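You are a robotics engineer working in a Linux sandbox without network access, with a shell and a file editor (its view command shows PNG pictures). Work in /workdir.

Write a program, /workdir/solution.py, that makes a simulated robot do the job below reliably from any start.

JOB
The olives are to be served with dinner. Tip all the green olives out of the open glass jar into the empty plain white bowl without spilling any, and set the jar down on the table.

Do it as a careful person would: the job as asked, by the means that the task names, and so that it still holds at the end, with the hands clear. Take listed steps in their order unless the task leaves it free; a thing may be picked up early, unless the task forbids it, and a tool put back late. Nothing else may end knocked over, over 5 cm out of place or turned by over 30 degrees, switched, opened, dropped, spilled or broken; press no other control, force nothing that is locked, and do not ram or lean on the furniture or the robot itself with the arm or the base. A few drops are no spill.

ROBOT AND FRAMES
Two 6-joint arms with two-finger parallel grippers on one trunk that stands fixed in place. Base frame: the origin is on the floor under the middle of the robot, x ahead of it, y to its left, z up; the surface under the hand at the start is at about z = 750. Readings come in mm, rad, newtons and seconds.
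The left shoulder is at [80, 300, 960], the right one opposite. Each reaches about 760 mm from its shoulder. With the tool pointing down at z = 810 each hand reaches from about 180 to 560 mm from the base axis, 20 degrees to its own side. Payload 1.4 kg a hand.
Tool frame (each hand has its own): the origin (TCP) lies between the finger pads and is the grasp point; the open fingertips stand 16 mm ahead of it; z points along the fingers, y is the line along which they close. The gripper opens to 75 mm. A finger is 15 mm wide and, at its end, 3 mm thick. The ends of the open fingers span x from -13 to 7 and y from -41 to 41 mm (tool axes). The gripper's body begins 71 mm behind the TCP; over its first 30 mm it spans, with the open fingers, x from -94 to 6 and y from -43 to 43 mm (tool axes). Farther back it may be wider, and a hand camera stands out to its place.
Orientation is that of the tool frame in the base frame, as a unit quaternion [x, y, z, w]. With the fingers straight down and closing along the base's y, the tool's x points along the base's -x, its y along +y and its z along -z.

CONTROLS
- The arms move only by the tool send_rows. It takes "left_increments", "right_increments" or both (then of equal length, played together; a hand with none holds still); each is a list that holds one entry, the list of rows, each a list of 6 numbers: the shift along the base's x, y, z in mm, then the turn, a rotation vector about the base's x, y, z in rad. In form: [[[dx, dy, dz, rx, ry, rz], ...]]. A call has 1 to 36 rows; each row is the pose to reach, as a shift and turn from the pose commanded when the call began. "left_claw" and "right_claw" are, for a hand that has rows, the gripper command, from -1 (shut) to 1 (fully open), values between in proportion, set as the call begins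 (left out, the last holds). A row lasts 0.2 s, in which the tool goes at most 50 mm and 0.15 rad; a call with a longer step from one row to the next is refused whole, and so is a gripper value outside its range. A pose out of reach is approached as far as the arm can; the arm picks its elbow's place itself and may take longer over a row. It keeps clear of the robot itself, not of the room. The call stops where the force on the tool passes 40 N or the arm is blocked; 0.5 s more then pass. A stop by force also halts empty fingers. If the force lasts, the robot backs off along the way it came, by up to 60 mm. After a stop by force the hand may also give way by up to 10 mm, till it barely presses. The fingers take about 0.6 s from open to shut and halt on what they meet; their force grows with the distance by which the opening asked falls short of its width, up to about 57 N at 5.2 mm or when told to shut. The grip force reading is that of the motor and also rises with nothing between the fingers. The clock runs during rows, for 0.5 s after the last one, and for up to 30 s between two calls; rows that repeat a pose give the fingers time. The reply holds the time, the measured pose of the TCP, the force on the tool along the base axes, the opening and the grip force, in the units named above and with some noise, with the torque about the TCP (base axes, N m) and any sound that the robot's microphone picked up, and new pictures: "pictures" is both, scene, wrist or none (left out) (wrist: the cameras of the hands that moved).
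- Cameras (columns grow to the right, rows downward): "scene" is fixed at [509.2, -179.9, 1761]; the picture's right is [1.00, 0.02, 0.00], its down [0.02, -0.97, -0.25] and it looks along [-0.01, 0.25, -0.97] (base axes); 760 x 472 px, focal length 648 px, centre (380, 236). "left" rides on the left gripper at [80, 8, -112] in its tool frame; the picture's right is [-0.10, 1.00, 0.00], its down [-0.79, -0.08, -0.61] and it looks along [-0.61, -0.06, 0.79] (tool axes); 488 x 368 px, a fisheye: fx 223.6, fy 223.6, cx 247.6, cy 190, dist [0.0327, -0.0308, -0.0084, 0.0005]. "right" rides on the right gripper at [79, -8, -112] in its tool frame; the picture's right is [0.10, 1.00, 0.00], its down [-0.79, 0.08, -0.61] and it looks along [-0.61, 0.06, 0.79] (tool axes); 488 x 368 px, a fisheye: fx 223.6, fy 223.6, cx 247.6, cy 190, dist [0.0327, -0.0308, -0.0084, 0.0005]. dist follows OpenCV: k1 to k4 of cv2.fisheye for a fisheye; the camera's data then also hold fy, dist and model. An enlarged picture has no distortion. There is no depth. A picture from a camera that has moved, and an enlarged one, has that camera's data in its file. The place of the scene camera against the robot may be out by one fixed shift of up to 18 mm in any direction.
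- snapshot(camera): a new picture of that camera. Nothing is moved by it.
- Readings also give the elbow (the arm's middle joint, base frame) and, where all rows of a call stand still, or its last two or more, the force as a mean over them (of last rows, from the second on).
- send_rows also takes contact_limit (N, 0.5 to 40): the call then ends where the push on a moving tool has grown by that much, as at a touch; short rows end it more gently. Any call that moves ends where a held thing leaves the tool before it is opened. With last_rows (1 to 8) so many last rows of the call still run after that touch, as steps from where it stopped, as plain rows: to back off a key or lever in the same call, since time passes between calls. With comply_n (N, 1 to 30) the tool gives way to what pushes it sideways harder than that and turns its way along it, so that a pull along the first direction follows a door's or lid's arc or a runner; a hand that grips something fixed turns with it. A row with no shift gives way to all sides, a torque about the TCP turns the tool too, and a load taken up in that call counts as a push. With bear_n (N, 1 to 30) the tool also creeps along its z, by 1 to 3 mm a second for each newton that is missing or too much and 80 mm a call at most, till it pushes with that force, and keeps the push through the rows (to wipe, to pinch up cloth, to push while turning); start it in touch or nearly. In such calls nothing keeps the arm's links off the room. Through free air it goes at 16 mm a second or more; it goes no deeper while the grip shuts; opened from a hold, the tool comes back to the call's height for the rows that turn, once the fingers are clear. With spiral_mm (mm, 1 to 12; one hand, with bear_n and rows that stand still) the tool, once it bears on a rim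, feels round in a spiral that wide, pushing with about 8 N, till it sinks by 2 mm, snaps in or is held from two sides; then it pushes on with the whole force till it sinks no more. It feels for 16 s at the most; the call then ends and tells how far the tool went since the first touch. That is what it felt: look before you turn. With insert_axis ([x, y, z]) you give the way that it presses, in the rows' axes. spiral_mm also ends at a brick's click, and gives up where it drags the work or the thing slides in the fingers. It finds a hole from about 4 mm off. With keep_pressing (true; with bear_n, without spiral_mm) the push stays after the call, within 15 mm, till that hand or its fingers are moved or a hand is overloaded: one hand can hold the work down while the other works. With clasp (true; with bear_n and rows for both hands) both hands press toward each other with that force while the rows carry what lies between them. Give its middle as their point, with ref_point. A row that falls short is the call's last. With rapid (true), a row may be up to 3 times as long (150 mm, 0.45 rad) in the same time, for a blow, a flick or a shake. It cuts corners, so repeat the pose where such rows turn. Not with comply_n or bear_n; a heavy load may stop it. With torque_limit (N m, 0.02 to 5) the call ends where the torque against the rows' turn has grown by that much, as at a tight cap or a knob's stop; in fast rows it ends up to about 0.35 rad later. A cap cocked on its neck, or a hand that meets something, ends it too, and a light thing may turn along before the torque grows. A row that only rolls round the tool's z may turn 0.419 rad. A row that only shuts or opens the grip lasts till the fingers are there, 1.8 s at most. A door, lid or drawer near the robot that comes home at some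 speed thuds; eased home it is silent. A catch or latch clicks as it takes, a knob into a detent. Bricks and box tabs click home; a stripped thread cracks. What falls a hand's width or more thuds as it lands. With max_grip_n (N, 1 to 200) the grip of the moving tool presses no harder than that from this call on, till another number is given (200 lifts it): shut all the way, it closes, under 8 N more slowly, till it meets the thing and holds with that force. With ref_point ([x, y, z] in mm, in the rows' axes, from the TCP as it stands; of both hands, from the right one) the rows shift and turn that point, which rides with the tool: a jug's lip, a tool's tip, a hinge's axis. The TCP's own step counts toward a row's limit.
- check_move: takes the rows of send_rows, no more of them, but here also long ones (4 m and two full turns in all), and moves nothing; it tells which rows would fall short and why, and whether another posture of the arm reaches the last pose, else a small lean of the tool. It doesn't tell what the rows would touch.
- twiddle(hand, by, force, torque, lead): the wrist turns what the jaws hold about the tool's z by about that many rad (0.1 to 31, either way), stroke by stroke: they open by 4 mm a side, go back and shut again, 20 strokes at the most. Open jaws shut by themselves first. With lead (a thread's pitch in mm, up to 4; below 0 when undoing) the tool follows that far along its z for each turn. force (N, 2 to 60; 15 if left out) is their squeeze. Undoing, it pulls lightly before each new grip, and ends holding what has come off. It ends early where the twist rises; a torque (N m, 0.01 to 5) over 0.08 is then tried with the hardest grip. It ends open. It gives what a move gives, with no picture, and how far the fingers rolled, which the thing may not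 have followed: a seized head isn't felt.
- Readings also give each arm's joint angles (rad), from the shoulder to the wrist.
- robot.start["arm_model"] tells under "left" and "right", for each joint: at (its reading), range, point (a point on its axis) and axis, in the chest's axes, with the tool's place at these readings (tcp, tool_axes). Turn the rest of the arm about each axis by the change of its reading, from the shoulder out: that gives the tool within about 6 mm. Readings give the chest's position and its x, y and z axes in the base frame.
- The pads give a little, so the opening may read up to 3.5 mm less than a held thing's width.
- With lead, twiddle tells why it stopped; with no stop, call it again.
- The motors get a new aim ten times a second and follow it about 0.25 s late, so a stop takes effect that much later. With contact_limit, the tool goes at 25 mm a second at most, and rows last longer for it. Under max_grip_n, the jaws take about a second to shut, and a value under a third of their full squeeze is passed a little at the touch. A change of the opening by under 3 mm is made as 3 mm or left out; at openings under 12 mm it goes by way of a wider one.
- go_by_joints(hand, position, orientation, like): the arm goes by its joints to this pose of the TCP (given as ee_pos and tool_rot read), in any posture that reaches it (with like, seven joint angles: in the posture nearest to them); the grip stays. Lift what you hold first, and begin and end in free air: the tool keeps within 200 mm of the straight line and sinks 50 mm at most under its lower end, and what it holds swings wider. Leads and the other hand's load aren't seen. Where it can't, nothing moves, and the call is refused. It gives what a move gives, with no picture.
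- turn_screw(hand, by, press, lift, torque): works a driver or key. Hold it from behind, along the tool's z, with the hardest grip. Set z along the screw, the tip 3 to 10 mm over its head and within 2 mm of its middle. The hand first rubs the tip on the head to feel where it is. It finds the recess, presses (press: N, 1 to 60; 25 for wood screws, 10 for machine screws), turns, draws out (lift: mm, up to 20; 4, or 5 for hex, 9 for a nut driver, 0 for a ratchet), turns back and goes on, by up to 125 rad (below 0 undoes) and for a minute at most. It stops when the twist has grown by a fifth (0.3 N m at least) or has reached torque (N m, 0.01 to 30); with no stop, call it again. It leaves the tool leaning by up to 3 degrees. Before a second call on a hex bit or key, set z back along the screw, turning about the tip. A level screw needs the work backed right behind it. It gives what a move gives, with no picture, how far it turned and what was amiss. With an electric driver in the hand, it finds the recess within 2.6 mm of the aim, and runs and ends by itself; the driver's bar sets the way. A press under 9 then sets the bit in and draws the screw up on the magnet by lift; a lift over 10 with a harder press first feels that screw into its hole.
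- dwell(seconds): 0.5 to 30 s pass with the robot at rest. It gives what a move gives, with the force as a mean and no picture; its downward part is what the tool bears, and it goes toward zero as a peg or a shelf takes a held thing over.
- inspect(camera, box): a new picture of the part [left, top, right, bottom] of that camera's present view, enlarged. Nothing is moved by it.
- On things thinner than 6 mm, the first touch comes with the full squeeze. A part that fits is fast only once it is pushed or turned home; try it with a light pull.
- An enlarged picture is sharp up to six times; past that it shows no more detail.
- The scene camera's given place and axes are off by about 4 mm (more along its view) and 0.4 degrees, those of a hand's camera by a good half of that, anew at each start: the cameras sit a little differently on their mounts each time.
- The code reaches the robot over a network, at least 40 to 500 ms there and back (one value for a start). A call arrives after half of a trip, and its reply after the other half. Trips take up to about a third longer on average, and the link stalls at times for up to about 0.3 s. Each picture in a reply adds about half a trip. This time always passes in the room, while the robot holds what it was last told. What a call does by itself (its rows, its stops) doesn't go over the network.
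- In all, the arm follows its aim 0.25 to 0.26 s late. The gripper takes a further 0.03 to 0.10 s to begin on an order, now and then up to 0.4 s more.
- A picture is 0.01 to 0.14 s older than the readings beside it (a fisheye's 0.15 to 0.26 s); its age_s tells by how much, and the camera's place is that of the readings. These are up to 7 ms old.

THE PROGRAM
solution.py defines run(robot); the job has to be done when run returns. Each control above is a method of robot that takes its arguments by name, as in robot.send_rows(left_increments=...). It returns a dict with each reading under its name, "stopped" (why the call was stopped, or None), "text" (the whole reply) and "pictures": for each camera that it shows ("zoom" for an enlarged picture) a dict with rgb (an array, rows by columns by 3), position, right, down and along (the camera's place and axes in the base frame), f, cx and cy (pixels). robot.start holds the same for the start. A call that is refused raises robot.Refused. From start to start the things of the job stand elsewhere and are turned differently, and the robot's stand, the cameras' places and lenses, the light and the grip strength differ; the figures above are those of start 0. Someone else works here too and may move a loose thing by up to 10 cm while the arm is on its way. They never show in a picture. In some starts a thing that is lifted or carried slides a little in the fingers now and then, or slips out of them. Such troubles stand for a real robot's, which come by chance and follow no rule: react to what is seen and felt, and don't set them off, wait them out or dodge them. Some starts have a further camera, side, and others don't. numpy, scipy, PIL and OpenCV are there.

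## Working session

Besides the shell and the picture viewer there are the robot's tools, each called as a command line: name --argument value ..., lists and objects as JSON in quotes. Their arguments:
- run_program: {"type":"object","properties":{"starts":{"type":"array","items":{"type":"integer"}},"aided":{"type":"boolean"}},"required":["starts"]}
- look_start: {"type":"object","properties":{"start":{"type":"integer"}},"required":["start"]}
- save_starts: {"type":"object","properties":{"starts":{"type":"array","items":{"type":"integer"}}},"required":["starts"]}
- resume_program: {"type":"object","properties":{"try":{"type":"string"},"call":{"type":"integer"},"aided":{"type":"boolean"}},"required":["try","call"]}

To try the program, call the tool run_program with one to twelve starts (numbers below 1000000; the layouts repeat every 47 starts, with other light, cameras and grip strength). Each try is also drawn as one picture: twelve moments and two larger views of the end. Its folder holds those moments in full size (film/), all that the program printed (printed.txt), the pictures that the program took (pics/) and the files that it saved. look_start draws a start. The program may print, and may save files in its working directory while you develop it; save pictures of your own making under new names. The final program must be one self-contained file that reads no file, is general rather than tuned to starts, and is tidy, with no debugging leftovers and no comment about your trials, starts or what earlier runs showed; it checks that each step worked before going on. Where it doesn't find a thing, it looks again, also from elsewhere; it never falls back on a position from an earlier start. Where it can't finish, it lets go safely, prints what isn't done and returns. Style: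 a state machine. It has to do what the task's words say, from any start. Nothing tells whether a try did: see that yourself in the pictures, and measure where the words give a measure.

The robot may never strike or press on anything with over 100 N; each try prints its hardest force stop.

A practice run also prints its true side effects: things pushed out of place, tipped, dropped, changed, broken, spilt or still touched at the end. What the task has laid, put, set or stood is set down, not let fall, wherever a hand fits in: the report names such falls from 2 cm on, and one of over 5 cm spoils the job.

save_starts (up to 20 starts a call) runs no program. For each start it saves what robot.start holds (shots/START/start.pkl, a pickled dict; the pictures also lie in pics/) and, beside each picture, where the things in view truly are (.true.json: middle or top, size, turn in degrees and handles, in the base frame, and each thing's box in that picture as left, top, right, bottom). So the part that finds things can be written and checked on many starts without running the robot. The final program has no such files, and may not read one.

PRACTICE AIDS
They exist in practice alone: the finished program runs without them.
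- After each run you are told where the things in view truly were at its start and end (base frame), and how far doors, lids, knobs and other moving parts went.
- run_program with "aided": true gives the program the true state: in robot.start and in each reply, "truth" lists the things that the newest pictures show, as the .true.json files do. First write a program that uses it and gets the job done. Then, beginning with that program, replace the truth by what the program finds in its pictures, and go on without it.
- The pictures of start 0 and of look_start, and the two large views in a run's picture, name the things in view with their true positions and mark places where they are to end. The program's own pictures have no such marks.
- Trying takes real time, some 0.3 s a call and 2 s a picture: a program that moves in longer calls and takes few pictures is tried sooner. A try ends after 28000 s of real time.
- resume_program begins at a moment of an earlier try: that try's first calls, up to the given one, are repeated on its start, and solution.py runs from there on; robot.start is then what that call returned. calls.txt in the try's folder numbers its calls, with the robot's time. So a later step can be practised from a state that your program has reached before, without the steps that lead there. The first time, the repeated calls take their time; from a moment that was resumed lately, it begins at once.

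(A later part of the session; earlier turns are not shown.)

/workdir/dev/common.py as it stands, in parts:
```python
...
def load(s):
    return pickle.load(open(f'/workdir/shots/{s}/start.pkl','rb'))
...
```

```bash
cd /workdir; cat src/70_job.py
```

```text
# ---------------------------------------------------------------- the job

class Job:
    """A state machine: each state is a method that returns the next one."""
    MOST_VISITS = 9

    def __init__(self, robot):
        self.robot = robot
        self.hands = [Hand(robot, "left"), Hand(robot, "right")]
        self.hand = self.pourer = self.hands[0]
        self.jar = self.bowl = self.lid = self.spot = None  # places on the table
        self.grip = self.seen = None                        # the grip in use and the jar as that hand saw it
        self.taken = self.held = None                       # the jar in the tool's axes, when gripped and now
        self.rim = self.style = None                        # the bowl as the pouring hand sees it
        self.rim_taken = None
        self.aloft, self.seatings = False, 0
        self.begun = self.poured = self.served = self.standing = False

    def run(self):
        state, visits = self.prepare, Counter()
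        while state:
            visits[state] += 1
            if visits[state] > self.MOST_VISITS:
                print(f"Giving up: too many attempts to {state.__name__}.")
                state = self.give_up
            try:
                state = state()
            except (Halted, self.robot.Refused) as trouble:
                print(f"Trouble in '{state.__name__}': {trouble}")
                state = self.recover

    # ---- looking

    def fixed_views(self):
        for camera in ("scene", "side"):
            if camera in self.robot.start["pictures"]:
                yield View(self.robot.snapshot(camera=camera)["pictures"][camera])

    def all_views(self):
        yield from self.fixed_views()
        for hand in self.hands:
            for inward in (0.4, 0.8):
                hand.move(np.array([-hand.outward * inward, 350, TABLE + 300, 75 * DEGREE, 0, 0]))
                yield hand.look()
            hand.park()

    def glance(self):
        """Notes where the bowl and the lid are now, if the scene camera sees them well."""
        view = next(self.fixed_views())
        colours = view.colours()
        bowl, lid = find_bowl(view, colours, places_near(self.bowl, 140)), find_lid(view, colours)
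        if bowl.quality > 0.55:
            self.bowl = bowl.place
        if lid.quality > 0.5:
            self.lid = lid.place

    def locate(self, guess, reach):
        """The jar's mouth as the working hand sees it, or None."""
        if self.grip is not POURING_GRIP:
            seen = fit_jar(self.hand.look(guess.place - 45 * UP, 70 + reach), guess.place, reach, reach)
            return seen if seen.quality > 0.17 else None
        view, mouth = self.hand.look(guess.place, 45 + 1.5 * reach), guess.place
        if reach > 16:
            mouth = at_height(find_jar(view, view.colours(), places_near(mouth, reach + 10)).place, mouth[2])
        seen = fit_mouth(view, mouth, [guess.axis], min(reach, 16), min(2 * reach, 24))
        return seen if seen.quality > 0.28 else None

    def hold_is_good(self, most_slide=np.inf):
        """Notes how the jar lies in the fingers now, and tells whether that is about as it was gripped."""
        hand, jar = self.hand, self.hand.in_base(self.rim_taken)
        view = hand.look(jar.place, 57)
        seen = fit_slide(view, jar)
        if seen.quality < 0.6 * jar.quality:
            seen = fit_mouth(view, jar.place, [jar.axis], 10, 4)
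        if seen.quality < 0.22:
            axes = [turn(pivot * hand.pose()[1][:, 1]) @ jar.axis for pivot in np.arange(18, 70, 6) * DEGREE]
            seen = better(fit_mouth(view, jar.place, axes, 10, 4), jar._replace(quality=0.45))
        slide, turned = (jar.place - seen.place) @ jar.axis, angle_between(seen.axis, jar.axis) > 20 * DEGREE
        self.held = self.taken._replace(place=self.taken.place - slide * self.taken.axis)
        if turned:
            self.held = hand.in_tool(seen)
        hand.load_point = self.held.place - JAR_CENTRE * self.held.axis
        return slide < most_slide and not turned

    # ---- states

    def prepare(self):
        for hand in self.hands:
            fingers = fit_fingers(hand.look(hand.pose()[0], 70), *hand.pose())
            if fingers.quality > 0.25:
                hand.camera_error = fingers.place
            hand.park()
            hand.regain_command()
        return self.survey

    def survey(self):
        jar = bowl = lid = Sighting(0.0, None)
        places = TABLE_PLACES
        if self.begun:
            bowl, places = Sighting(0.55, self.bowl), places[apart(places, self.bowl) > 100]
        for view in self.all_views():
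            colours = view.colours()
            jar = better(jar, find_jar(view, colours, places))
            bowl, lid = better(bowl, find_bowl(view, colours)), better(lid, find_lid(view, colours))
            if min(jar.quality, bowl.quality) > 0.45:
                break
        for hand in self.hands:
            hand.park()
        if jar.quality < 0.27 or bowl.quality < 0.4:
            print("The jar or the bowl is not in sight; looking again.")
            return self.survey
        self.jar, self.bowl, self.lid = jar.place, bowl.place, lid.place if lid.quality > 0.35 else None
        return self.plan

    def plan(self):
        def trouble(hand):
            style = choose_style(hand.arm, self.bowl)
            return style.penalty + (0 if ready(hand) else 3 + 0.01 * abs(apart(self.jar, hand.arm.base) - 500))

        def ready(hand):
            return (can_grip(hand.arm, POURING_GRIP, self.jar, 5)
                    and room_for_hand(hand.arm, POURING_GRIP, self.jar, self.bowl) > 15)

        self.pourer = min(self.hands, key=trouble)
        if trouble(self.pourer) > OUT_OF_REACH + 15:
            print("The bowl is out of reach.")
            return self.give_up
        if ready(self.pourer):
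            self.hand, self.grip = self.pourer, POURING_GRIP
            return self.rehearse
        for hand in sorted(self.hands, key=lambda hand: apart(self.jar, hand.arm.base)):
            for grip in FETCHING_GRIPS:
                if can_grip(hand.arm, grip, self.jar, -20 if grip is FETCHING_GRIPS[-1] else 8) \
                        and room_for_hand(hand.arm, grip, self.jar, self.bowl) > 0:
                    self.hand, self.grip = hand, grip
                    return self.approach
        print("The jar is out of reach.")
        return self.give_up

    def rehearse(self):
        """The arm's readings are off by its posture, so the empty hand sights the bowl from the pouring posture."""
        hand, arm = self.hand, self.hand.arm
        self.park_other()
        self.style = choose_style(arm, self.bowl)
        rim = self.bowl + BOWL_HEIGHT * UP
        wrist = DEGREE * np.array([self.style.nods[0], self.style.swing, self.style.nods[0] - 104])
        lookout = arm.within(arm.placing([-20, 0, 75], rim + 160 * UP, wrist))
        hand.fingers(-1)
        hand.move(hand.aloft(hand.posture()), hand.aloft(lookout), lookout)
        hand.look()
        hand.look(rim, 105)
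        hand.fingers(1)
        self.rim = Sighting(1.0, fit_bowl(None, rim, 45).place)
        return self.approach

    def park_other(self):
        for other in self.hands:
            if other is not self.hand:
                other.park()

    def approach(self):
        hand, arm, grip = self.hand, self.hand.arm, self.grip
        self.park_other()
        guess = Sighting(0.0, self.jar + (JAR_HEIGHT + 6) * UP)
        ahead = unit(UP - grip.jar.axis[2] * grip.jar.axis)
        hover = arm.within(arm.placing(grip.jar.place + 80 * ahead - 55 * grip.jar.axis, guess.place, grip.wrist))
        hand.move(hand.aloft(hand.posture()), hand.aloft(hover), hover)
        self.seen = self.locate(guess, 40)
        if not self.seen:
            print("The jar is not where it was; looking again.")
            hand.park()
            return self.survey
        self.jar = at_height(self.seen.place, TABLE)
        self.glance()
        if can_grip(arm, grip, self.jar, -3) and room_for_hand(arm, grip, self.jar, self.bowl) > 0:
            return self.descend
        return self.plan

    def descend(self):
        hand, grip = self.hand, self.grip
        for above, tolerance, reach in ((32, 4, 14), (9, 3, 8)):
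            hand.settle(raised(holding(hand.arm, grip, grip.jar, self.seen), above), tolerance)
            self.seen = self.locate(self.seen, reach)
            if not self.seen:
                raise Halted("the jar is no longer under the fingers")
        hand.settle(holding(hand.arm, grip, grip.jar, self.seen), 3)
        self.seatings = 0
        return self.grasp

    def grasp(self):
        hand, grip = self.hand, self.grip
        for tries_left in range(6, -1, -1):
            self.seen = self.locate(self.seen, 8)
            if not self.seen:
                raise Halted("the jar is no longer between the fingers")
            miss = hand.in_tool(self.seen).place - grip.jar.place
            if np.all(np.abs(miss) < grip.tolerance) or not tries_left:
                break
            if np.abs(miss).max() > 5:
                hand.settle(holding(hand.arm, grip, grip.jar, self.seen), 3)
            else:
                hand.nudge(hand.pose()[1] @ miss)
        if np.any(np.abs(miss) > 2 * grip.tolerance):
            raise Halted("the fingers do not get round the neck")
        hand.fingers(-1)
        if not hand.holds():
            raise Halted("the fingers closed on nothing")
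        self.taken = self.held = hand.in_tool(self.seen)._replace(place=grip.jar.place + miss * [1, 0, 1])
        hand.load_point = self.held.place - JAR_CENTRE * self.held.axis
        self.spot = at_height(self.seen.place, TABLE)
        if grip is not POURING_GRIP:
            return self.fetch
        return self.seat if hand.gap() > SEATED_GAP + 0.2 * self.seatings else self.lift

    def seat(self):
        """The neck is not quite round and pivots if held across its wider parts. Rocking the hand turns it home."""
        hand = self.hand
        here, pads = hand.posture(), self.held._replace(place=self.held.place - 6 * self.held.axis)
        rock = [hand.arm.placing(pads.place, hand.in_base(pads).place, here[NOD:] + [0, angle, 0])
                for angle in DEGREE * np.array([12, 24, 24, 12, 0])]
        for _ in range(6):
            hand.move(*rock, spin=0.08)
            if hand.gap() < SEATED_GAP - 0.1:
                break
        hand.fingers(1)
        self.seatings += 1
        return self.grasp

    def fetch(self):
        hand = self.hand
        spot = free_spot(self.pourer.arm, self.jar, self.bowl, self.lid)
        places, height = way_along_table(self.spot, spot, self.bowl, self.lid)
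        way = [hand.arm.within(raised(self.standing_at(place), height)) for place in places]
        hand.move(hand.arm.within(raised(hand.posture(), height)), *way, speed=20, load=JAR_WEIGHT)
        self.spot = spot
        return self.set_down

    def lift(self):
        hand = self.hand
        jar = hand.in_base(self.held)
        self.rim_taken = hand.in_tool(fit_mouth(hand.look(jar.place, 57), jar.place, [jar.axis], 6, 4))
        hand.move(raised(hand.posture(), 18), speed=10, load=JAR_WEIGHT)
        before = self.bowl
        self.glance()
        if apart(before, self.bowl) > 20:
            print("The bowl has been moved; sighting it anew.")
            return self.set_down
        if not self.hold_is_good(most_slide=2.5):
            print("The jar has slid in the fingers; taking it anew.")
            return self.set_down
        return self.pour

    def pour(self):
        """The neck is short and the hold weakest while the jar is level, so that part is gone through briskly."""
        hand = self.hand
        self.begun = self.aloft = True
        tipping = [self.tilted(tilt) for tilt in np.linspace(POUR_START, EMPTY_TILT, 4)]
        hand.move(*sweep_between(hand.arm, self.held, self.rim, hand.posture(), tipping[0]), *tipping,
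                  speed=80, spin=[spin for *_, spin in SWEEP] + [0.16, 0.037, 0.037, 0.037])
        return self.shake_out

    def shake_out(self):
        hand = self.hand
        hand.move(self.tilted(POUR_END), spin=0.04)
        tilt = angle_between(hand.in_base(self.held).axis, UP)
        shaking = [self.tilted(EMPTY_TILT), self.tilted(POUR_END)] * 3
        hand.move(*shaking, self.tilted(EMPTY_TILT), self.tilted(RESTING_TILT), spin=0.1)
        self.poured = self.hold_is_good() and tilt > EMPTY_TILT
        if not self.poured:
            print("The jar did not tip far enough; taking it anew.")
        return self.bring_back

    def bring_back(self):
        hand = self.hand
        self.glance()
        if self.lid is not None and apart(self.lid, self.spot) < LID_RADIUS + JAR_RADIUS + 5:
            self.spot = free_spot(hand.arm, self.spot, self.bowl, self.lid)
        tilted, upright = self.tilted(POUR_START), raised(self.standing_at(self.spot), 22)
        hand.move(tilted, *sweep_between(hand.arm, self.held, self.rim, upright, tilted)[::-1], upright,
                  speed=80, spin=0.36)
        self.aloft = False
        return self.set_down

    def set_down(self):
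        hand = self.hand
        if self.grip is POURING_GRIP:
            self.hold_is_good()
        hand.move(raised(self.standing_at(self.spot), 12), raised(self.standing_at(self.spot), -6), speed=5, spin=0.04)
        for _ in range(4):
            before = hand.posture()
            hand.move(before, load=0.0)
            if before[HEIGHT] - hand.posture()[HEIGHT] < 1.5:
                break
        hand.fingers(1)
        hand.move(hand.arm.within(raised(hand.posture(), 45)), speed=8)
        hand.park()
        return self.verify if self.poured else self.survey

    def verify(self):
        for view in self.all_views():
            colours = view.colours()
            self.served |= find_heap(view, colours, places_near(self.bowl, 40)).quality > 0.3
            places = places_near(self.spot, 120)
            self.standing |= find_jar(view, colours, places[apart(places, self.bowl) > 100]).quality > 0.27
            if self.served and self.standing:
                break
        return self.finish

    def recover(self):
        hand = self.hand
        if hand.load:
            if not self.aloft:
                self.spot = at_height(hand.in_base(self.held).place, TABLE)
            return self.bring_back if self.aloft else self.set_down
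        if hand.holds():
            hand.fingers(1)
        hand.move(hand.aloft(hand.posture()), speed=12)
        hand.fingers(1)
        for hand in self.hands:
            hand.park()
            hand.regain_command()
        self.aloft = False
        return self.verify if self.poured else self.survey

    def give_up(self):
        for step in (self.bring_back, self.set_down, self.set_down):
            try:
                if self.hand.load and (self.aloft or step != self.bring_back):
                    step()
            except (Halted, self.robot.Refused) as trouble:
                print(f"Trouble while putting the jar back: {trouble}")
        return self.finish

    def finish(self):
        for hand in self.hands:
            try:
                if hand.gap() < 70:
                    hand.fingers(1)
                hand.load = 0.0
                hand.park()
            except (Halted, self.robot.Refused) as trouble:
                print(f"The {hand.side} hand is not parked: {trouble}")
        if not (self.poured and self.served):
            print("Not done: the olives are not all known to be in the bowl.")
        elif not self.standing:
            print("Not done: the jar is not seen standing on the table.")
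        else:
            print("Done: the olives are in the bowl and the jar stands on the table.")

    # ---- postures with the jar in the hand

    def standing_at(self, spot):
        return holding(self.hand.arm, self.grip, self.held, self.seen._replace(place=at_height(spot, self.seen.place[2])))

    def tilted(self, tilt):
        return self.hand.arm.within(pouring(self.hand.arm, self.held, self.rim, self.style, tilt))


def run(robot):
    Job(robot).run()
```

```bash
cd /workdir; cat dev/logw.py dev/x9.py dev/x10.py dev/build.sh dev/common.py dev/ov.py dev/sh.py dev/ed.py dev/lg.sh; ls runs/044_start0/ runs/044_start0/pics; cat runs/044_start0/printed.txt
```

```text
# ======== development logging
import time as _time, pickle as _pickle
np.set_printoptions(suppress=True, precision=1, linewidth=200)
_LOG = open("log.txt", "w")
_T = {}
_FITS = []
def _log(*a): print(*a, file=_LOG, flush=True)
def _truth():
    j, b = _T.get("jar of green olives"), _T.get("cereal bowl")
    return (f"J{j['centre']} tilt {j['tilt']} low {j['foot_top_z'][0]}" if j else "") + (f" B{b['centre']}" if b else "")
class _Spy:
    def __init__(s, r): s.r = r; s.n = 0
    def __getattr__(s, name):
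        f = getattr(s.r, name)
        if name not in ("send_rows", "snapshot", "inspect", "go_by_joints", "dwell"): return f
        def g(**k):
            r = f(**k); s.n += 1
            for t in r.get("truth") or []:
                o = _T.get(t["name"])
                if o and t["name"] in ("cereal bowl", "lid", "jar of green olives") and apart(o["centre"], t["centre"]) > 12 and not (t["name"][0] == "j" and any(h.gap() < 70 for h in _JOB.hands)):
                    _log("   MOVED", t["name"], o["centre"], t["centre"], "in", name, s.n, r.get("clock"))
                _T[t["name"]] = t
            if name == "send_rows": _T["rows"] = max(len(v[0]) for a, v in k.items() if a.endswith("increments"))
            if name == "send_rows" and ("thud" in r["text"] or "sound" in r["text"].lower()): _log("   TEXT", [l for l in r["text"].splitlines() if "thud" in l or "sound" in l.lower()])
            if r.get("sound"): _log("   SOUND", r["sound"])
            return r
        return g
def _wrap_state(name):
    f = getattr(Job, name)
    def g(self):
        _log(f"== {name} #{self.robot.n} {self.hand.side}", "jar", self.jar, "bowl", self.bowl, "lid", self.lid, self.style if name == "pour" else "", self.grip.wrist / DEGREE if name == "approach" else "")
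        return f(self)
    g.__name__ = name
    setattr(Job, name, g)
for _n in "prepare survey plan approach descend grasp seat fetch lift carry aim pour shake_out bring_back set_down rehearse verify recover give_up finish".split():
    if hasattr(Job, _n): _wrap_state(_n)
def _wrap_fit(name):
    f = globals()[name]
    def g(view, *a, **k):
        t = _time.process_time(); r = f(view, *a, **k)
        extra = ""
        if name in ("fit_mouth", "fit_jar"):
            h = _JOB.hand.in_tool(r)
            extra = f"off {h.place - _JOB.grip.jar.place} lean {np.cross(_JOB.grip.jar.axis, h.axis) / DEGREE} from guess {r.place - a[0]}"
        if name == "fit_slide":
            extra = f"SLIDE {(a[0].place - r.place) @ r.axis:.1f}"
        elif name.startswith("fit_"):
            _FITS.append((name, _JOB.robot.n, view.place.tolist(), [np.asarray(x).tolist() for x in a], float(r.quality), r.place.tolist(), r.axis.tolist(), [x.tolist() for x in _JOB.hand.pose()]))
            open("fits.txt", "w").write(repr(_FITS))
        _log(f"   #{_JOB.robot.n} {name} q {r.quality:.2f}", r.place, r.axis[:2] / DEGREE, extra, f"{_time.process_time() - t:.1f}s", _truth())
        return r
    globals()[name] = g
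for _n in "fit_slide fit_mouth fit_jar fit_bowl fit_fingers find_jar find_bowl find_lid find_heap".split(): _wrap_fit(_n)
_move = Hand.move
def _m(self, *postures, **k):
    try: _move(self, *postures, **k)
    finally:
        p, R = self.pose()
        _log(f"   #{self.robot.n} move t {self.reply['clock']} n {_T.get('rows')}", p, "err", p - self.arm.pose(postures[-1])[0], "wr", self.posture()[3:] / DEGREE,
             f"sag {Rotation.from_matrix(R @ self.arm.frames(self.aim)[1].T).magnitude():.3f} W {self.load:.1f} gap {self.gap()}", _truth())
Hand.move = _m
_fingers = Hand.fingers
def _f(self, claw):
    _fingers(self, claw); _log(f"   #{self.robot.n} fingers", claw, self.gap(), self.reply[self.side + "_gripper_force"], self.pose()[0], _truth())
Hand.fingers = _f
def run(robot):
    global _JOB
    for t in robot.start.get("truth") or []: _T[t["name"]] = t
    _JOB = Job(_Spy(robot)); _JOB.run()
    for n in ("jar of green olives", "cereal bowl"): _log(_T.get(n))
    _log(list(_T))


# ======== development logging
import time as _time, pickle as _pickle
np.set_printoptions(suppress=True, precision=1, linewidth=200)
_LOG = open("log.txt", "w")
_T = {}
_FITS = []
def _log(*a): print(*a, file=_LOG, flush=True)
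def _truth():
    j, b = _T.get("jar of green olives"), _T.get("cereal bowl")
    return (f"J{j['centre']} tilt {j['tilt']} low {j['foot_top_z'][0]}" if j else "") + (f" B{b['centre']}" if b else "")
class _Spy:
    def __init__(s, r): s.r = r; s.n = 0
    def __getattr__(s, name):
        f = getattr(s.r, name)
        if name not in ("send_rows", "snapshot", "inspect", "go_by_joints", "dwell"): return f
        def g(**k):
            r = f(**k); s.n += 1
            for t in r.get("truth") or []:
                o = _T.get(t["name"])
                if o and t["name"] in ("cereal bowl", "lid", "jar of green olives") and apart(o["centre"], t["centre"]) > 12 and not (t["name"][0] == "j" and any(h.gap() < 70 for h in _JOB.hands)):
                    _log("   MOVED", t["name"], o["centre"], t["centre"], "in", name, s.n, r.get("clock"))
                _T[t["name"]] = t
            if name == "send_rows": _T["rows"] = max(len(v[0]) for a, v in k.items() if a.endswith("increments"))
            if name == "send_rows" and ("thud" in r["text"] or "sound" in r["text"].lower()): _log("   TEXT", [l for l in r["text"].splitlines() if "thud" in l or "sound" in l.lower()])
            if r.get("sound"): _log("   SOUND", r["sound"])
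            return r
        return g
def _wrap_state(name):
    f = getattr(Job, name)
    def g(self):
        _log(f"== {name} #{self.robot.n} {self.hand.side}", "jar", self.jar, "bowl", self.bowl, "lid", self.lid, self.style if name == "pour" else "", self.grip.wrist / DEGREE if name == "approach" else "")
        return f(self)
    g.__name__ = name
    setattr(Job, name, g)
for _n in "prepare survey plan approach descend grasp seat fetch lift carry aim pour shake_out bring_back set_down rehearse verify recover give_up finish".split():
    if hasattr(Job, _n): _wrap_state(_n)
def _wrap_fit(name):
    f = globals()[name]
    def g(view, *a, **k):
        t = _time.process_time(); r = f(view, *a, **k)
        extra = ""
        if name in ("fit_mouth", "fit_jar"):
            h = _JOB.hand.in_tool(r)
            extra = f"off {h.place - _JOB.grip.jar.place} lean {np.cross(_JOB.grip.jar.axis, h.axis) / DEGREE} from guess {r.place - a[0]}"
        if name == "fit_slide":
            extra = f"SLIDE {(a[0].place - r.place) @ r.axis:.1f}"
        elif name.startswith("fit_"):
            _FITS.append((name, _JOB.robot.n, view.place.tolist(), [np.asarray(x).tolist() for x in a], float(r.quality), r.place.tolist(), r.axis.tolist(), [x.tolist() for x in _JOB.hand.pose()]))
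            open("fits.txt", "w").write(repr(_FITS))
        _log(f"   #{_JOB.robot.n} {name} q {r.quality:.2f}", r.place, r.axis[:2] / DEGREE, extra, f"{_time.process_time() - t:.1f}s", _truth())
        return r
    globals()[name] = g
for _n in "fit_slide fit_mouth fit_jar fit_bowl fit_fingers find_jar find_bowl find_lid find_heap".split(): _wrap_fit(_n)
_move = Hand.move
def _m(self, *postures, **k):
    try: _move(self, *postures, **k)
    finally:
        p, R = self.pose()
        _log(f"   #{self.robot.n} move t {self.reply['clock']} n {_T.get('rows')}", p, "err", p - self.arm.pose(postures[-1])[0], "wr", self.posture()[3:] / DEGREE,
             f"sag {Rotation.from_matrix(R @ self.arm.frames(self.aim)[1].T).magnitude():.3f} W {self.load:.1f} gap {self.gap()}", _truth())
Hand.move = _m
_fingers = Hand.fingers
def _f(self, claw):
    _fingers(self, claw); _log(f"   #{self.robot.n} fingers", claw, self.gap(), self.reply[self.side + "_gripper_force"], self.pose()[0], _truth())
Hand.fingers = _f
def run(robot):
    global _JOB
    for t in robot.start.get("truth") or []: _T[t["name"]] = t
    _JOB = Job(_Spy(robot)); _JOB.run()
    for n in ("jar of green olives", "cereal bowl"): _log(_T.get(n))
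    _log(list(_T))

def fit_bowl(view, near, reach):
    return Sighting(1.0, np.array(_T["cereal bowl"]["centre"], float) + [0, 0, 34 + 8])
_rec = Job.recover
def recover(self):
    if _T["jar of green olives"]["tilt"] > 25 and not self.hand.load: return None
    return _rec(self)
Job.recover = recover


# ======== development logging
import time as _time, pickle as _pickle
np.set_printoptions(suppress=True, precision=1, linewidth=200)
_LOG = open("log.txt", "w")
_T = {}
_FITS = []
def _log(*a): print(*a, file=_LOG, flush=True)
def _truth():
    j, b = _T.get("jar of green olives"), _T.get("cereal bowl")
    return (f"J{j['centre']} tilt {j['tilt']} low {j['foot_top_z'][0]}" if j else "") + (f" B{b['centre']}" if b else "")
class _Spy:
    def __init__(s, r): s.r = r; s.n = 0
    def __getattr__(s, name):
        f = getattr(s.r, name)
        if name not in ("send_rows", "snapshot", "inspect", "go_by_joints", "dwell"): return f
        def g(**k):
            r = f(**k); s.n += 1
            for t in r.get("truth") or []:
                o = _T.get(t["name"])
                if o and t["name"] in ("cereal bowl", "lid", "jar of green olives") and apart(o["centre"], t["centre"]) > 12 and not (t["name"][0] == "j" and any(h.gap() < 70 for h in _JOB.hands)):
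                    _log("   MOVED", t["name"], o["centre"], t["centre"], "in", name, s.n, r.get("clock"))
                _T[t["name"]] = t
            if name == "send_rows": _T["rows"] = max(len(v[0]) for a, v in k.items() if a.endswith("increments"))
            if name == "send_rows" and ("thud" in r["text"] or "sound" in r["text"].lower()): _log("   TEXT", [l for l in r["text"].splitlines() if "thud" in l or "sound" in l.lower()])
            if r.get("sound"): _log("   SOUND", r["sound"])
            return r
        return g
def _wrap_state(name):
    f = getattr(Job, name)
    def g(self):
        _log(f"== {name} #{self.robot.n} {self.hand.side}", "jar", self.jar, "bowl", self.bowl, "lid", self.lid, self.style if name == "pour" else "", self.grip.wrist / DEGREE if name == "approach" else "")
        return f(self)
    g.__name__ = name
    setattr(Job, name, g)
for _n in "prepare survey plan approach descend grasp seat fetch lift carry aim pour shake_out bring_back set_down rehearse verify recover give_up finish".split():
    if hasattr(Job, _n): _wrap_state(_n)
def _wrap_fit(name):
    f = globals()[name]
    def g(view, *a, **k):
        t = _time.process_time(); r = f(view, *a, **k)
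        extra = ""
        if name in ("fit_mouth", "fit_jar"):
            h = _JOB.hand.in_tool(r)
            extra = f"off {h.place - _JOB.grip.jar.place} lean {np.cross(_JOB.grip.jar.axis, h.axis) / DEGREE} from guess {r.place - a[0]}"
        if name == "fit_slide":
            extra = f"SLIDE {(a[0].place - r.place) @ r.axis:.1f}"
        elif name.startswith("fit_"):
            _FITS.append((name, _JOB.robot.n, view.place.tolist(), [np.asarray(x).tolist() for x in a], float(r.quality), r.place.tolist(), r.axis.tolist(), [x.tolist() for x in _JOB.hand.pose()]))
            open("fits.txt", "w").write(repr(_FITS))
        _log(f"   #{_JOB.robot.n} {name} q {r.quality:.2f}", r.place, r.axis[:2] / DEGREE, extra, f"{_time.process_time() - t:.1f}s", _truth())
        return r
    globals()[name] = g
for _n in "fit_slide fit_mouth fit_jar fit_bowl fit_fingers find_jar find_bowl find_lid find_heap".split(): _wrap_fit(_n)
_move = Hand.move
def _m(self, *postures, **k):
    try: _move(self, *postures, **k)
    finally:
        p, R = self.pose()
        _log(f"   #{self.robot.n} move t {self.reply['clock']} n {_T.get('rows')}", p, "err", p - self.arm.pose(postures[-1])[0], "wr", self.posture()[3:] / DEGREE,
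             f"sag {Rotation.from_matrix(R @ self.arm.frames(self.aim)[1].T).magnitude():.3f} W {self.load:.1f} gap {self.gap()}", _truth())
Hand.move = _m
_fingers = Hand.fingers
def _f(self, claw):
    _fingers(self, claw); _log(f"   #{self.robot.n} fingers", claw, self.gap(), self.reply[self.side + "_gripper_force"], self.pose()[0], _truth())
Hand.fingers = _f
def run(robot):
    global _JOB
    for t in robot.start.get("truth") or []: _T[t["name"]] = t
    _JOB = Job(_Spy(robot)); _JOB.run()
    for n in ("jar of green olives", "cereal bowl"): _log(_T.get(n))
    _log(list(_T))

def fit_bowl(view, near, reach):
    return Sighting(1.0, np.array(_T["cereal bowl"]["centre"], float) + [0, 0, 34 + 8])
_rec = Job.recover
def recover(self):
    if _T["jar of green olives"]["tilt"] > 25 and not self.hand.load: return None
    return _rec(self)
Job.recover = recover

_plan = Job.plan
def plan(self):
    _plan(self); self.hand, self.grip = self.pourer, POURING_GRIP
    v = View(self.robot.start["pictures"]["scene"]); px = v.project(self.bowl + 40 * UP + 95 * spokes(16))
    self.robot.inspect(camera="scene", box=np.r_[px.min(0), px.max(0)].astype(int).tolist())
    self.rehearse()
Job.plan = plan
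#!/bin/bash
# build.sh [dev]  -> solution.py
cd /workdir
cat src/[1-9]*.py > solution.py
cp solution.py dev/sol.py
if [ -n "$1" ]; then cat dev/$1.py >> solution.py; fi
python3 -m py_compile solution.py && wc -l solution.py
import pickle,json,glob,os,numpy as np,cv2
def load(s):
    return pickle.load(open(f'/workdir/shots/{s}/start.pkl','rb'))
def truth(s):
    T={}
    for f in sorted(glob.glob(f'/workdir/shots/{s}/pics/*.true.json')):
        for t in json.load(open(f))['things']:
            T.setdefault(t['name'],t)
    return T
def starts(): return sorted(int(x) for x in os.listdir('/workdir/shots'))
def sheet(ims,cols,path,w=None):
    if w: ims=[cv2.resize(i,(w,int(i.shape[0]*w/i.shape[1])),interpolation=cv2.INTER_AREA) for i in ims]
    H=max(i.shape[0] for i in ims);W=max(i.shape[1] for i in ims)
    rows=(len(ims)+cols-1)//cols
    S=np.zeros((rows*H,cols*W,3),np.uint8)
    for k,i in enumerate(ims):
        S[k//cols*H:k//cols*H+i.shape[0],k%cols*W:k%cols*W+i.shape[1]]=i
    cv2.imwrite(path,S[:,:,::-1])
def pic(path):
    c=json.load(open(path+'.json'))
    c={k:(np.array(v) if isinstance(v,list) else v) for k,v in c.items()}
    c['rgb']=cv2.imread(path+'.png')[:,:,::-1].copy();return c
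def project(c,P):
    d=(np.asarray(P,float)-c['position'])@np.array([c['right'],c['down'],c['along']]).T
    x,y,z=d[...,0],d[...,1],d[...,2]
    if c.get('model')=='fisheye':
        r=np.hypot(x,y)+1e-9;t=np.arctan2(r,z);k=c['dist'];t2=np.minimum(t,1.35)**2
        s=t*(1+t2*(k[0]+t2*(k[1]+t2*(k[2]+t2*k[3]))))/r
    else:
        s=1/np.maximum(z,1e-3)
        if c.get('model')=='radial':
            k=c['dist'];r2=np.minimum((x*x+y*y)*s*s,1.5);s=s*(1+r2*(k[0]+r2*(k[1]+r2*k[4])))
    return np.stack([c['cx']+c['f']*x*s,c['cy']+c.get('fy',c['f'])*y*s],-1)
def circle(c,r,z,n=72):
    a=np.linspace(0,2*np.pi,n,endpoint=False);return np.stack([c[0]+r*np.cos(a),c[1]+r*np.sin(a),np.full(n,z)],1)
def dots(im,uv,s=1,col=(255,0,255)):
    for u in np.reshape(uv,(-1,2)):
        if np.all(np.abs(u)<1e4): cv2.circle(im,(int(round(u[0]*s)),int(round(u[1]*s))),1,col,-1)
import sys; sys.path.insert(0,'/workdir/dev')
from sol import *
from common import pic,dots,sheet
import glob
run=sys.argv[1];names=sys.argv[2].split(',');sel=[int(x) for x in sys.argv[3:]]
F=eval(open(f'/workdir/runs/{run}/fits.txt').read())
P=[(f[:-5],pic(f[:-5])) for f in sorted(glob.glob(f'/workdir/runs/{run}/pics/*.json')) if 'true' not in f]
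ims=[]
for name,n,eye,a,q,pl,ax,pose in F:
    if name not in names or (sel and n not in sel): continue
    R=np.array(pose[1])
    f,c=min(P,key=lambda p:np.linalg.norm(p[1]['position']-np.array(pose[0])-R@np.array([80,8 if 1 else -8,-112])))
    c=[p for p in P if np.linalg.norm(p[1]['position']-eye)<6]
    f,c=min(c,key=lambda p:abs(np.linalg.norm(p[1]['position']-np.array(pose[0]))-np.linalg.norm(P[0][1]['position']-np.array(F[0][7][0]))))
    v=View(c);v.place=np.array(eye);s=2 if v.model=='fisheye' else 1
    im=cv2.resize(c['rgb'],None,fx=s,fy=s,interpolation=cv2.INTER_CUBIC)
    dots(im,v.project(np.array(pl)+(BOWL_RADIUS if name=='fit_bowl' else MOUTH_RADIUS)*spokes(48,np.array(ax)))+0.25,s)
    cv2.putText(im,f'{f[-9:]} #{n} {name} {q:.2f}',(4,16),0,0.6,(255,0,255),1);ims.append(im)
sheet(ims,2 if len(ims)<=4 else 3,'/workdir/view/a.png',800 if len(ims)<=4 else 600)
import sys,cv2,os
sys.path.insert(0,'/workdir/dev')
from common import *
out,cols,w=sys.argv[1],int(sys.argv[2]),int(sys.argv[3])
ims=[]
for f in sys.argv[4:]:
    i=cv2.imread(f)[:,:,::-1].copy()
    if w: i=cv2.resize(i,(w,int(i.shape[0]*w/i.shape[1])),interpolation=cv2.INTER_AREA if w<i.shape[1] else cv2.INTER_CUBIC)
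    cv2.putText(i,f.replace('runs/','').replace('/pics/',' ')[:-4],(4,14),0,0.45,(255,0,255),1);ims.append(i)
sheet(ims,cols,'/workdir/view/'+out+'.png')
def sub(f,a,b):
    f='/workdir/'+f;s=open(f).read(); assert s.count(a)==1,(f,a[:50],s.count(a)); open(f,'w').write(s.replace(a,b))
def block(f,start,end,new):
    f='/workdir/'+f;s=open(f).read(); i=s.index(start); j=s.index(end,i+1); open(f,'w').write(s[:i]+new+s[j:])
#!/bin/bash
# lg.sh RUN [from-pattern] : compact log
cut -c1-250 /workdir/runs/$1/log.txt | sed 's/\.0,/,/g; s/\.0\]/]/g; s/  */ /g; s/\[ /[/g; s/ \]/]/g; s/ from guess \[[^]]*\]//; s/ \[0\. 0\.\]//; s/ [0-9.]*s J/ J/; s/ low [0-9.]*//; s/ 750\.\]/]/g' | if [ -z "$B" ]; then sed 's/ B\[.*//'; else cat; fi | sed -n "/${2:-.}/,\$p"
runs/044_start0/:
calls.txt
film
film.png
fits.txt
log.txt
pics
printed.txt
solution.py

runs/044_start0/pics:
000_left.json
000_left.png
000_right.json
000_right.png
000_scene.json
000_scene.png
001_zoom.json
001_zoom.png
004_zoom.json
004_zoom.png
008_scene.json
008_scene.png
009_zoom.json
009_zoom.png
013_right.json
013_right.png
014_zoom.json
014_zoom.png
```

```bash
cd /workdir; F=""; G=""; for s in 0 1 2 3 14 8 13 21 45 36 34 10; do F="$F $(ls runs/044_start$s/pics/*zoom.png | tail -1)";  G="$G $(ls runs/044_start$s/pics/*.png | tail -2 | head -1)"; done; python3 dev/sh.py a 4 440 $F; python3 dev/sh.py b 4 440 $G; echo $F
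```

```text
runs/044_start0/pics/014_zoom.png runs/044_start1/pics/014_zoom.png runs/044_start2/pics/014_zoom.png runs/044_start3/pics/014_zoom.png runs/044_start14/pics/014_zoom.png runs/044_start8/pics/014_zoom.png runs/044_start13/pics/014_zoom.png runs/044_start21/pics/015_zoom.png runs/044_start45/pics/015_zoom.png runs/044_start36/pics/014_zoom.png runs/044_start34/pics/015_zoom.png runs/044_start10/pics/014_zoom.png
```

View /workdir/view/a.png

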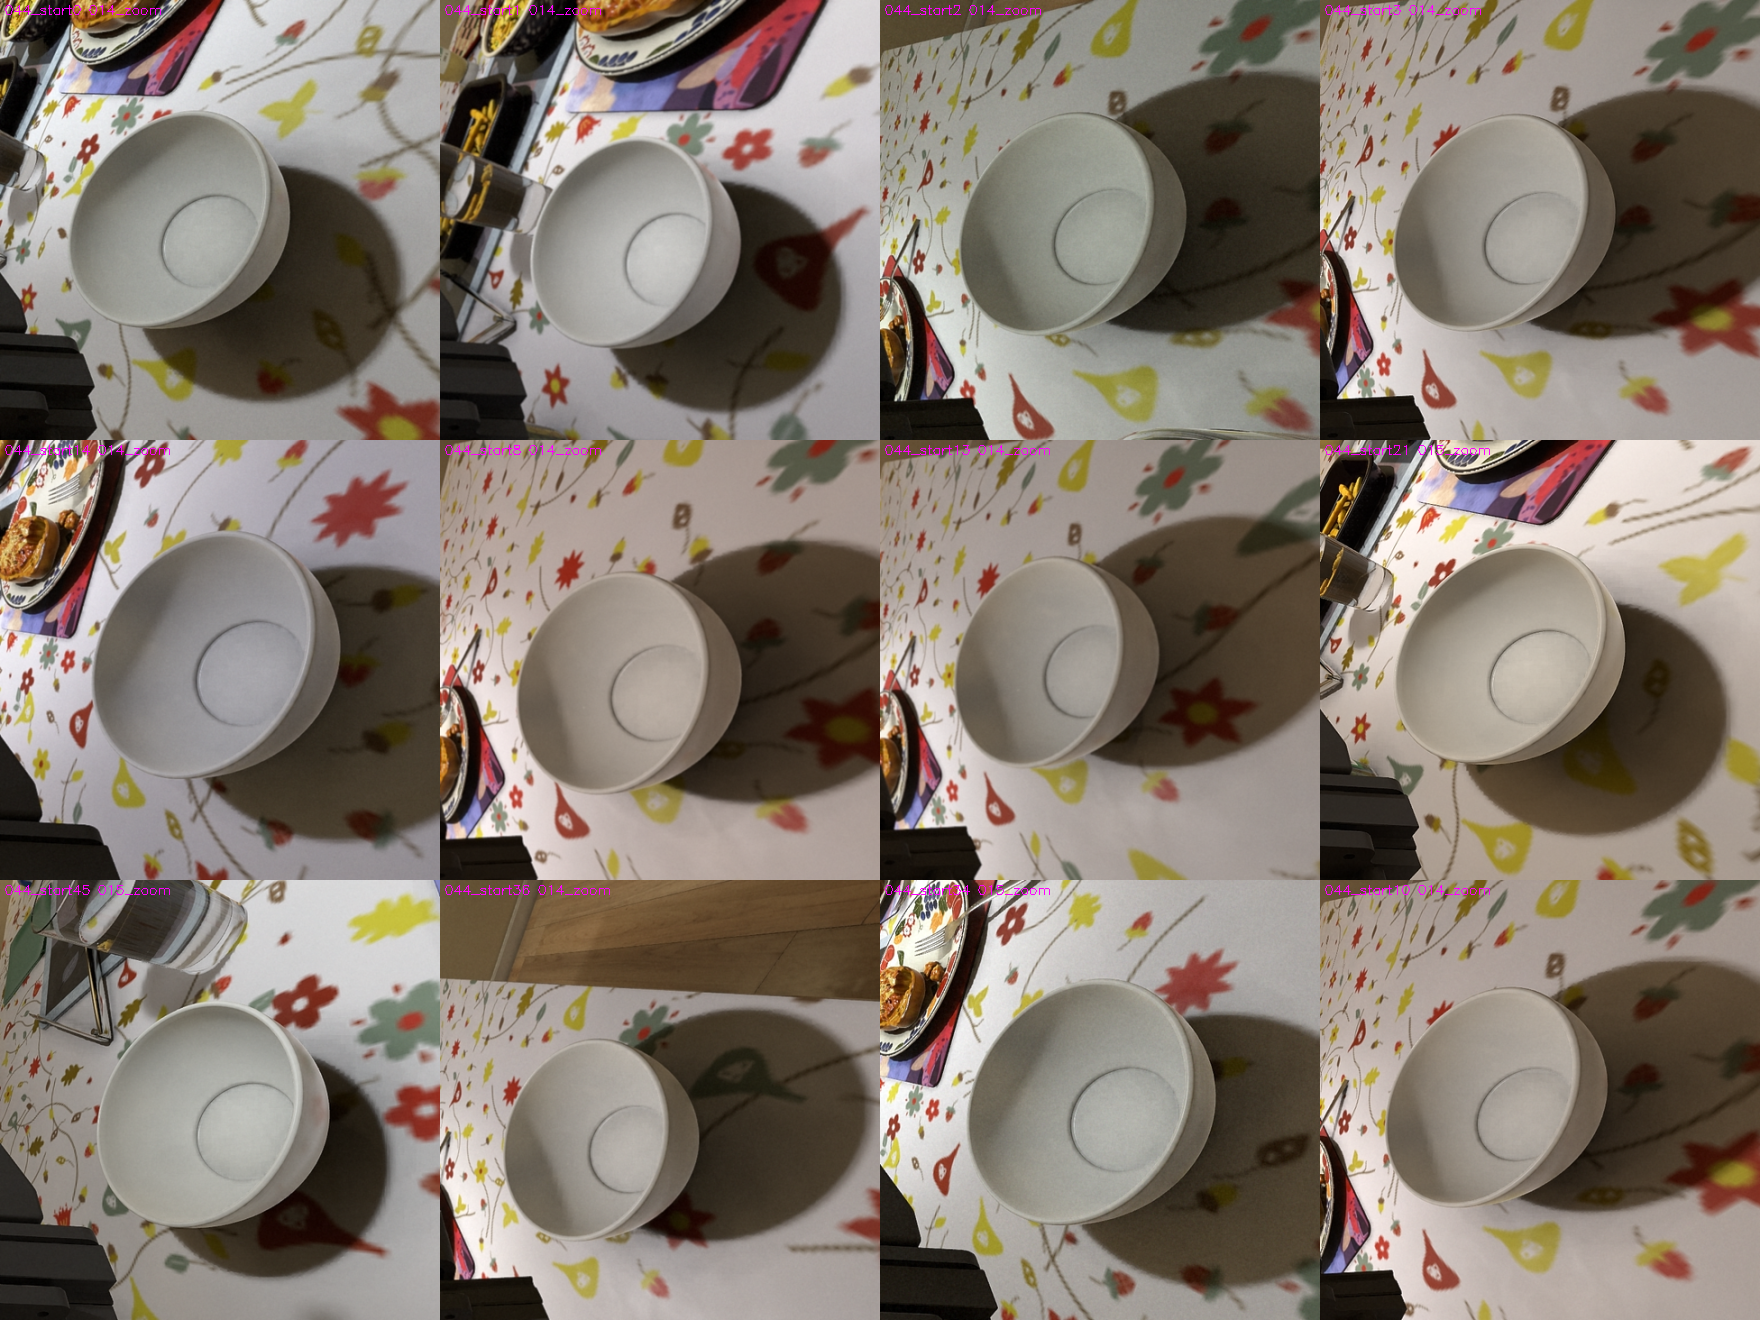

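View /workdir/view/b.png

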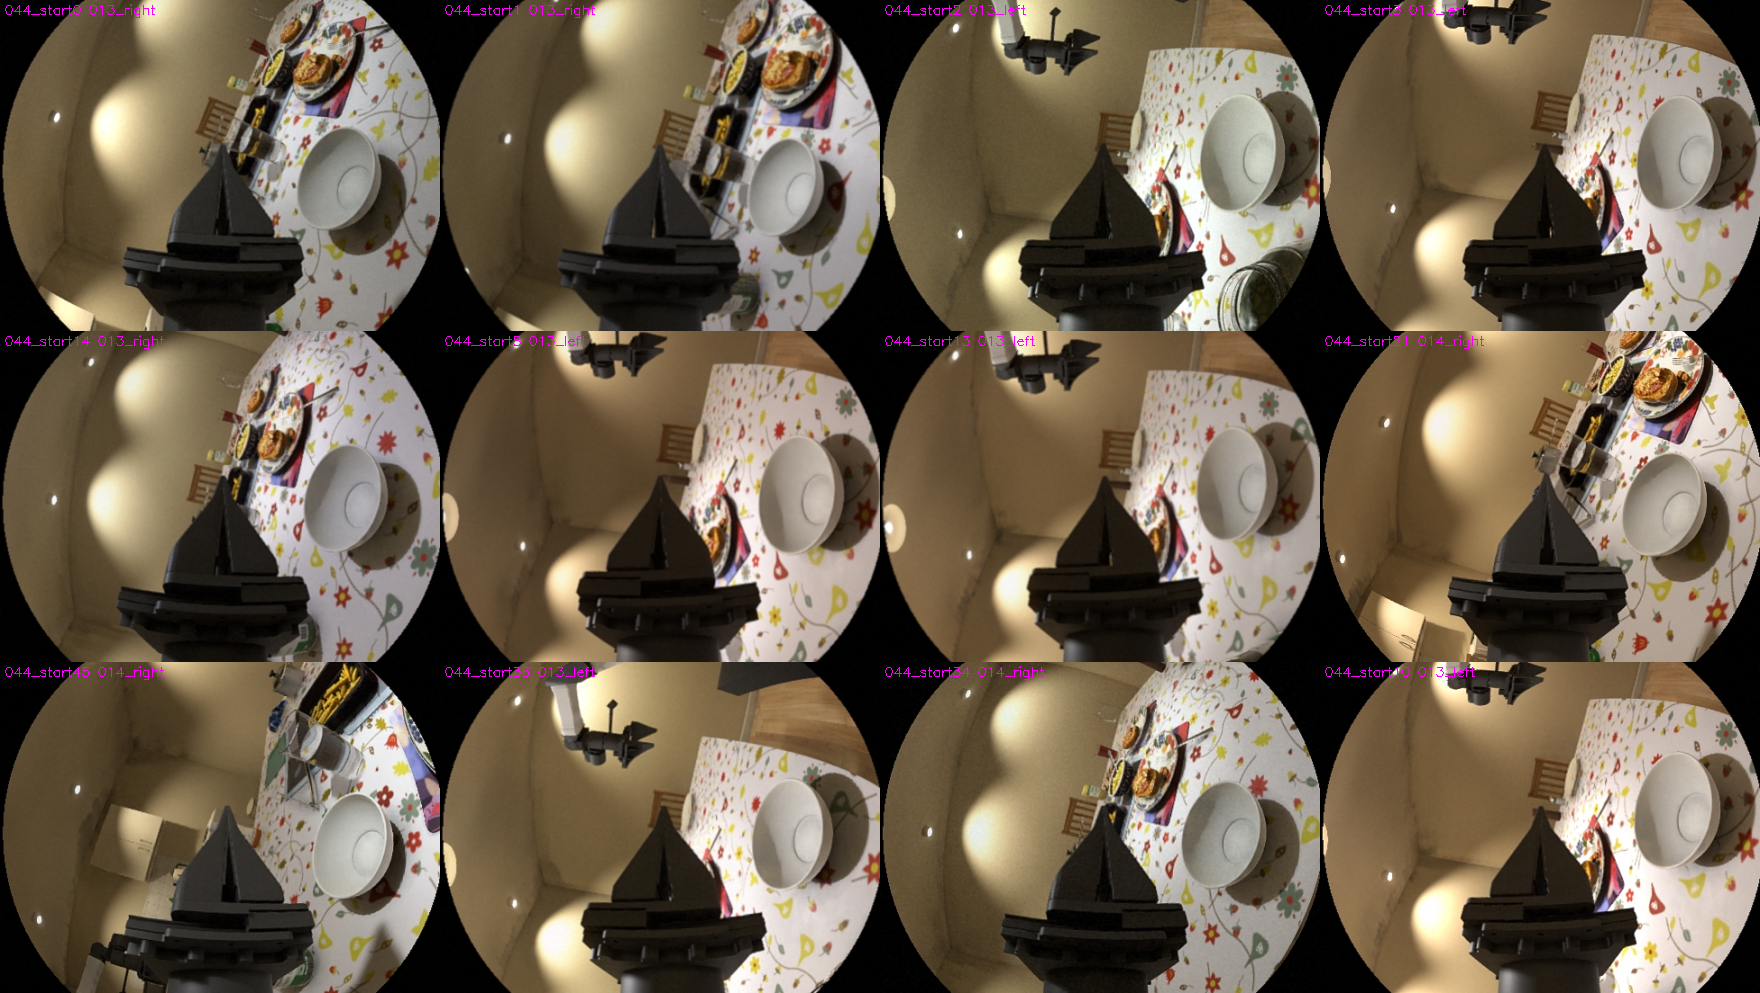

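```bash
cd /workdir; python3 - <<'E'
import cv2,numpy as np,json
ims=[]
for s,n in((2,14),(45,15)):
    i=cv2.imread(f'runs/044_start{s}/pics/0{n}_zoom.png');print(i.shape,json.load(open(f'runs/044_start{s}/pics/0{n}_zoom.json')))
    h=i.shape[0];i=i[int(h*.2):int(h*.85),int(h*.14):int(h*.79)]
    ims.append(cv2.resize(i,(880,880),interpolation=cv2.INTER_CUBIC))
cv2.imwrite('view/a.png',np.hstack(ims))
E
cat runs/044_start2/log.txt | cut -c1-250
```

```text
(488, 488, 3) {'position': [373.1, 117.8, 993.9], 'right': [-0.1477, 0.0128, -0.989], 'down': [0.8391, 0.531, -0.1184], 'along': [0.5236, -0.8473, -0.0891], 'f': 337.8, 'cx': -87.1, 'cy': 289.0, 'age_s': 0.197}
(488, 488, 3) {'position': [678.5, -207.0, 1008.6], 'right': [0.1831, -0.2807, -0.9422], 'down': [-0.9172, 0.2961, -0.2665], 'along': [0.3538, 0.913, -0.2033], 'f': 402.0, 'cx': -82.8, 'cy': 230.4, 'age_s': 0.255}
== prepare #0 left jar None bowl None lid None  
   #1 fit_fingers q 0.76 [ 1.7  1.4 -2.8] [0. 0.]  0.1s J[485.0, 98.0, 816.0] tilt 0 low 750.0 B[448.0, -74.0, 784.0]
   #2 move t 4.1 n 15 [ 336.8  493.4 1008.1] err [ 1.6  0.8 -1.9] wr [89.6  0.  -0.4] sag 0.013 W 0.0 gap 75.1 J[485.0, 98.0, 816.0] tilt 0 low 750.0 B[448.0, -74.0, 784.0]
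   #4 fit_fingers q 0.67 [ 1.6  0.5 -0.2] [0. 0.]  0.1s J[485.0, 98.0, 816.0] tilt 0 low 750.0 B[448.0, -74.0, 784.0]
   #5 move t 9.1 n 15 [ 334.6 -494.  1013. ] err [-0.6 -1.2  3. ] wr [88.9 -0.6  0.7] sag 0.006 W 0.0 gap 75.1 J[485.0, 98.0, 816.0] tilt 0 low 750.0 B[448.0, -74.0, 784.0]
== survey #6 left jar None bowl None lid None  
   #7 find_jar q 0.81 [498.  92. 750.] [0. 0.]  0.1s J[485.0, 98.0, 816.0] tilt 0 low 750.0 B[448.0, -74.0, 784.0]
   #7 find_bowl q 0.94 [454. -78. 750.] [0. 0.]  0.1s J[485.0, 98.0, 816.0] tilt 0 low 750.0 B[448.0, -74.0, 784.0]
   #7 find_lid q 0.08 [ 870. -314.  750.] [0. 0.]  0.1s J[485.0, 98.0, 816.0] tilt 0 low 750.0 B[448.0, -74.0, 784.0]
== plan #7 left jar [498.  92. 750.] bowl [454. -78. 750.] lid None  
== rehearse #8 left jar [498.  92. 750.] bowl [454. -78. 750.] lid None  
   #9 fingers -1 0.0 42.4 [ 336.1  492.6 1008.6] J[485.0, 98.0, 816.0] tilt 0 low 750.0 B[448.0, -74.0, 784.0]
   #10 move t 19.5 n 28 [440.6  -1.9 982.5] err [-1.4 -0.4 -0.3] wr [  -0.6  -77.9 -104.6] sag 0.018 W 0.0 gap 0.0 J[485.0, 98.0, 816.0] tilt 0 low 750.0 B[448.0, -74.0, 784.0]
   #13 fingers 1 74.8 0.2 [440.6  -1.9 979.5] J[485.0, 98.0, 816.0] tilt 0 low 750.0 B[448.0, -74.0, 784.0]
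{'name': 'jar of green olives', 'centre': [485.0, 98.0, 816.0], 'size': [84.0, 84.0, 133.0], 'yaw': 50.0, 'tilt': 0, 'foot_top_z': [750.0, 883.0]}
{'name': 'cereal bowl', 'centre': [448.0, -74.0, 784.0], 'size': [150.0, 148.0, 68.0], 'yaw': -156.0, 'tilt': 0, 'foot_top_z': [750.0, 818.0]}
['jar of green olives', 'cereal bowl', 'lid', 'dinner fork', 'piece of stuffing', 'place mat', 'dinner plate', 'stuffed squash', 'rows', 'pint glass']
```

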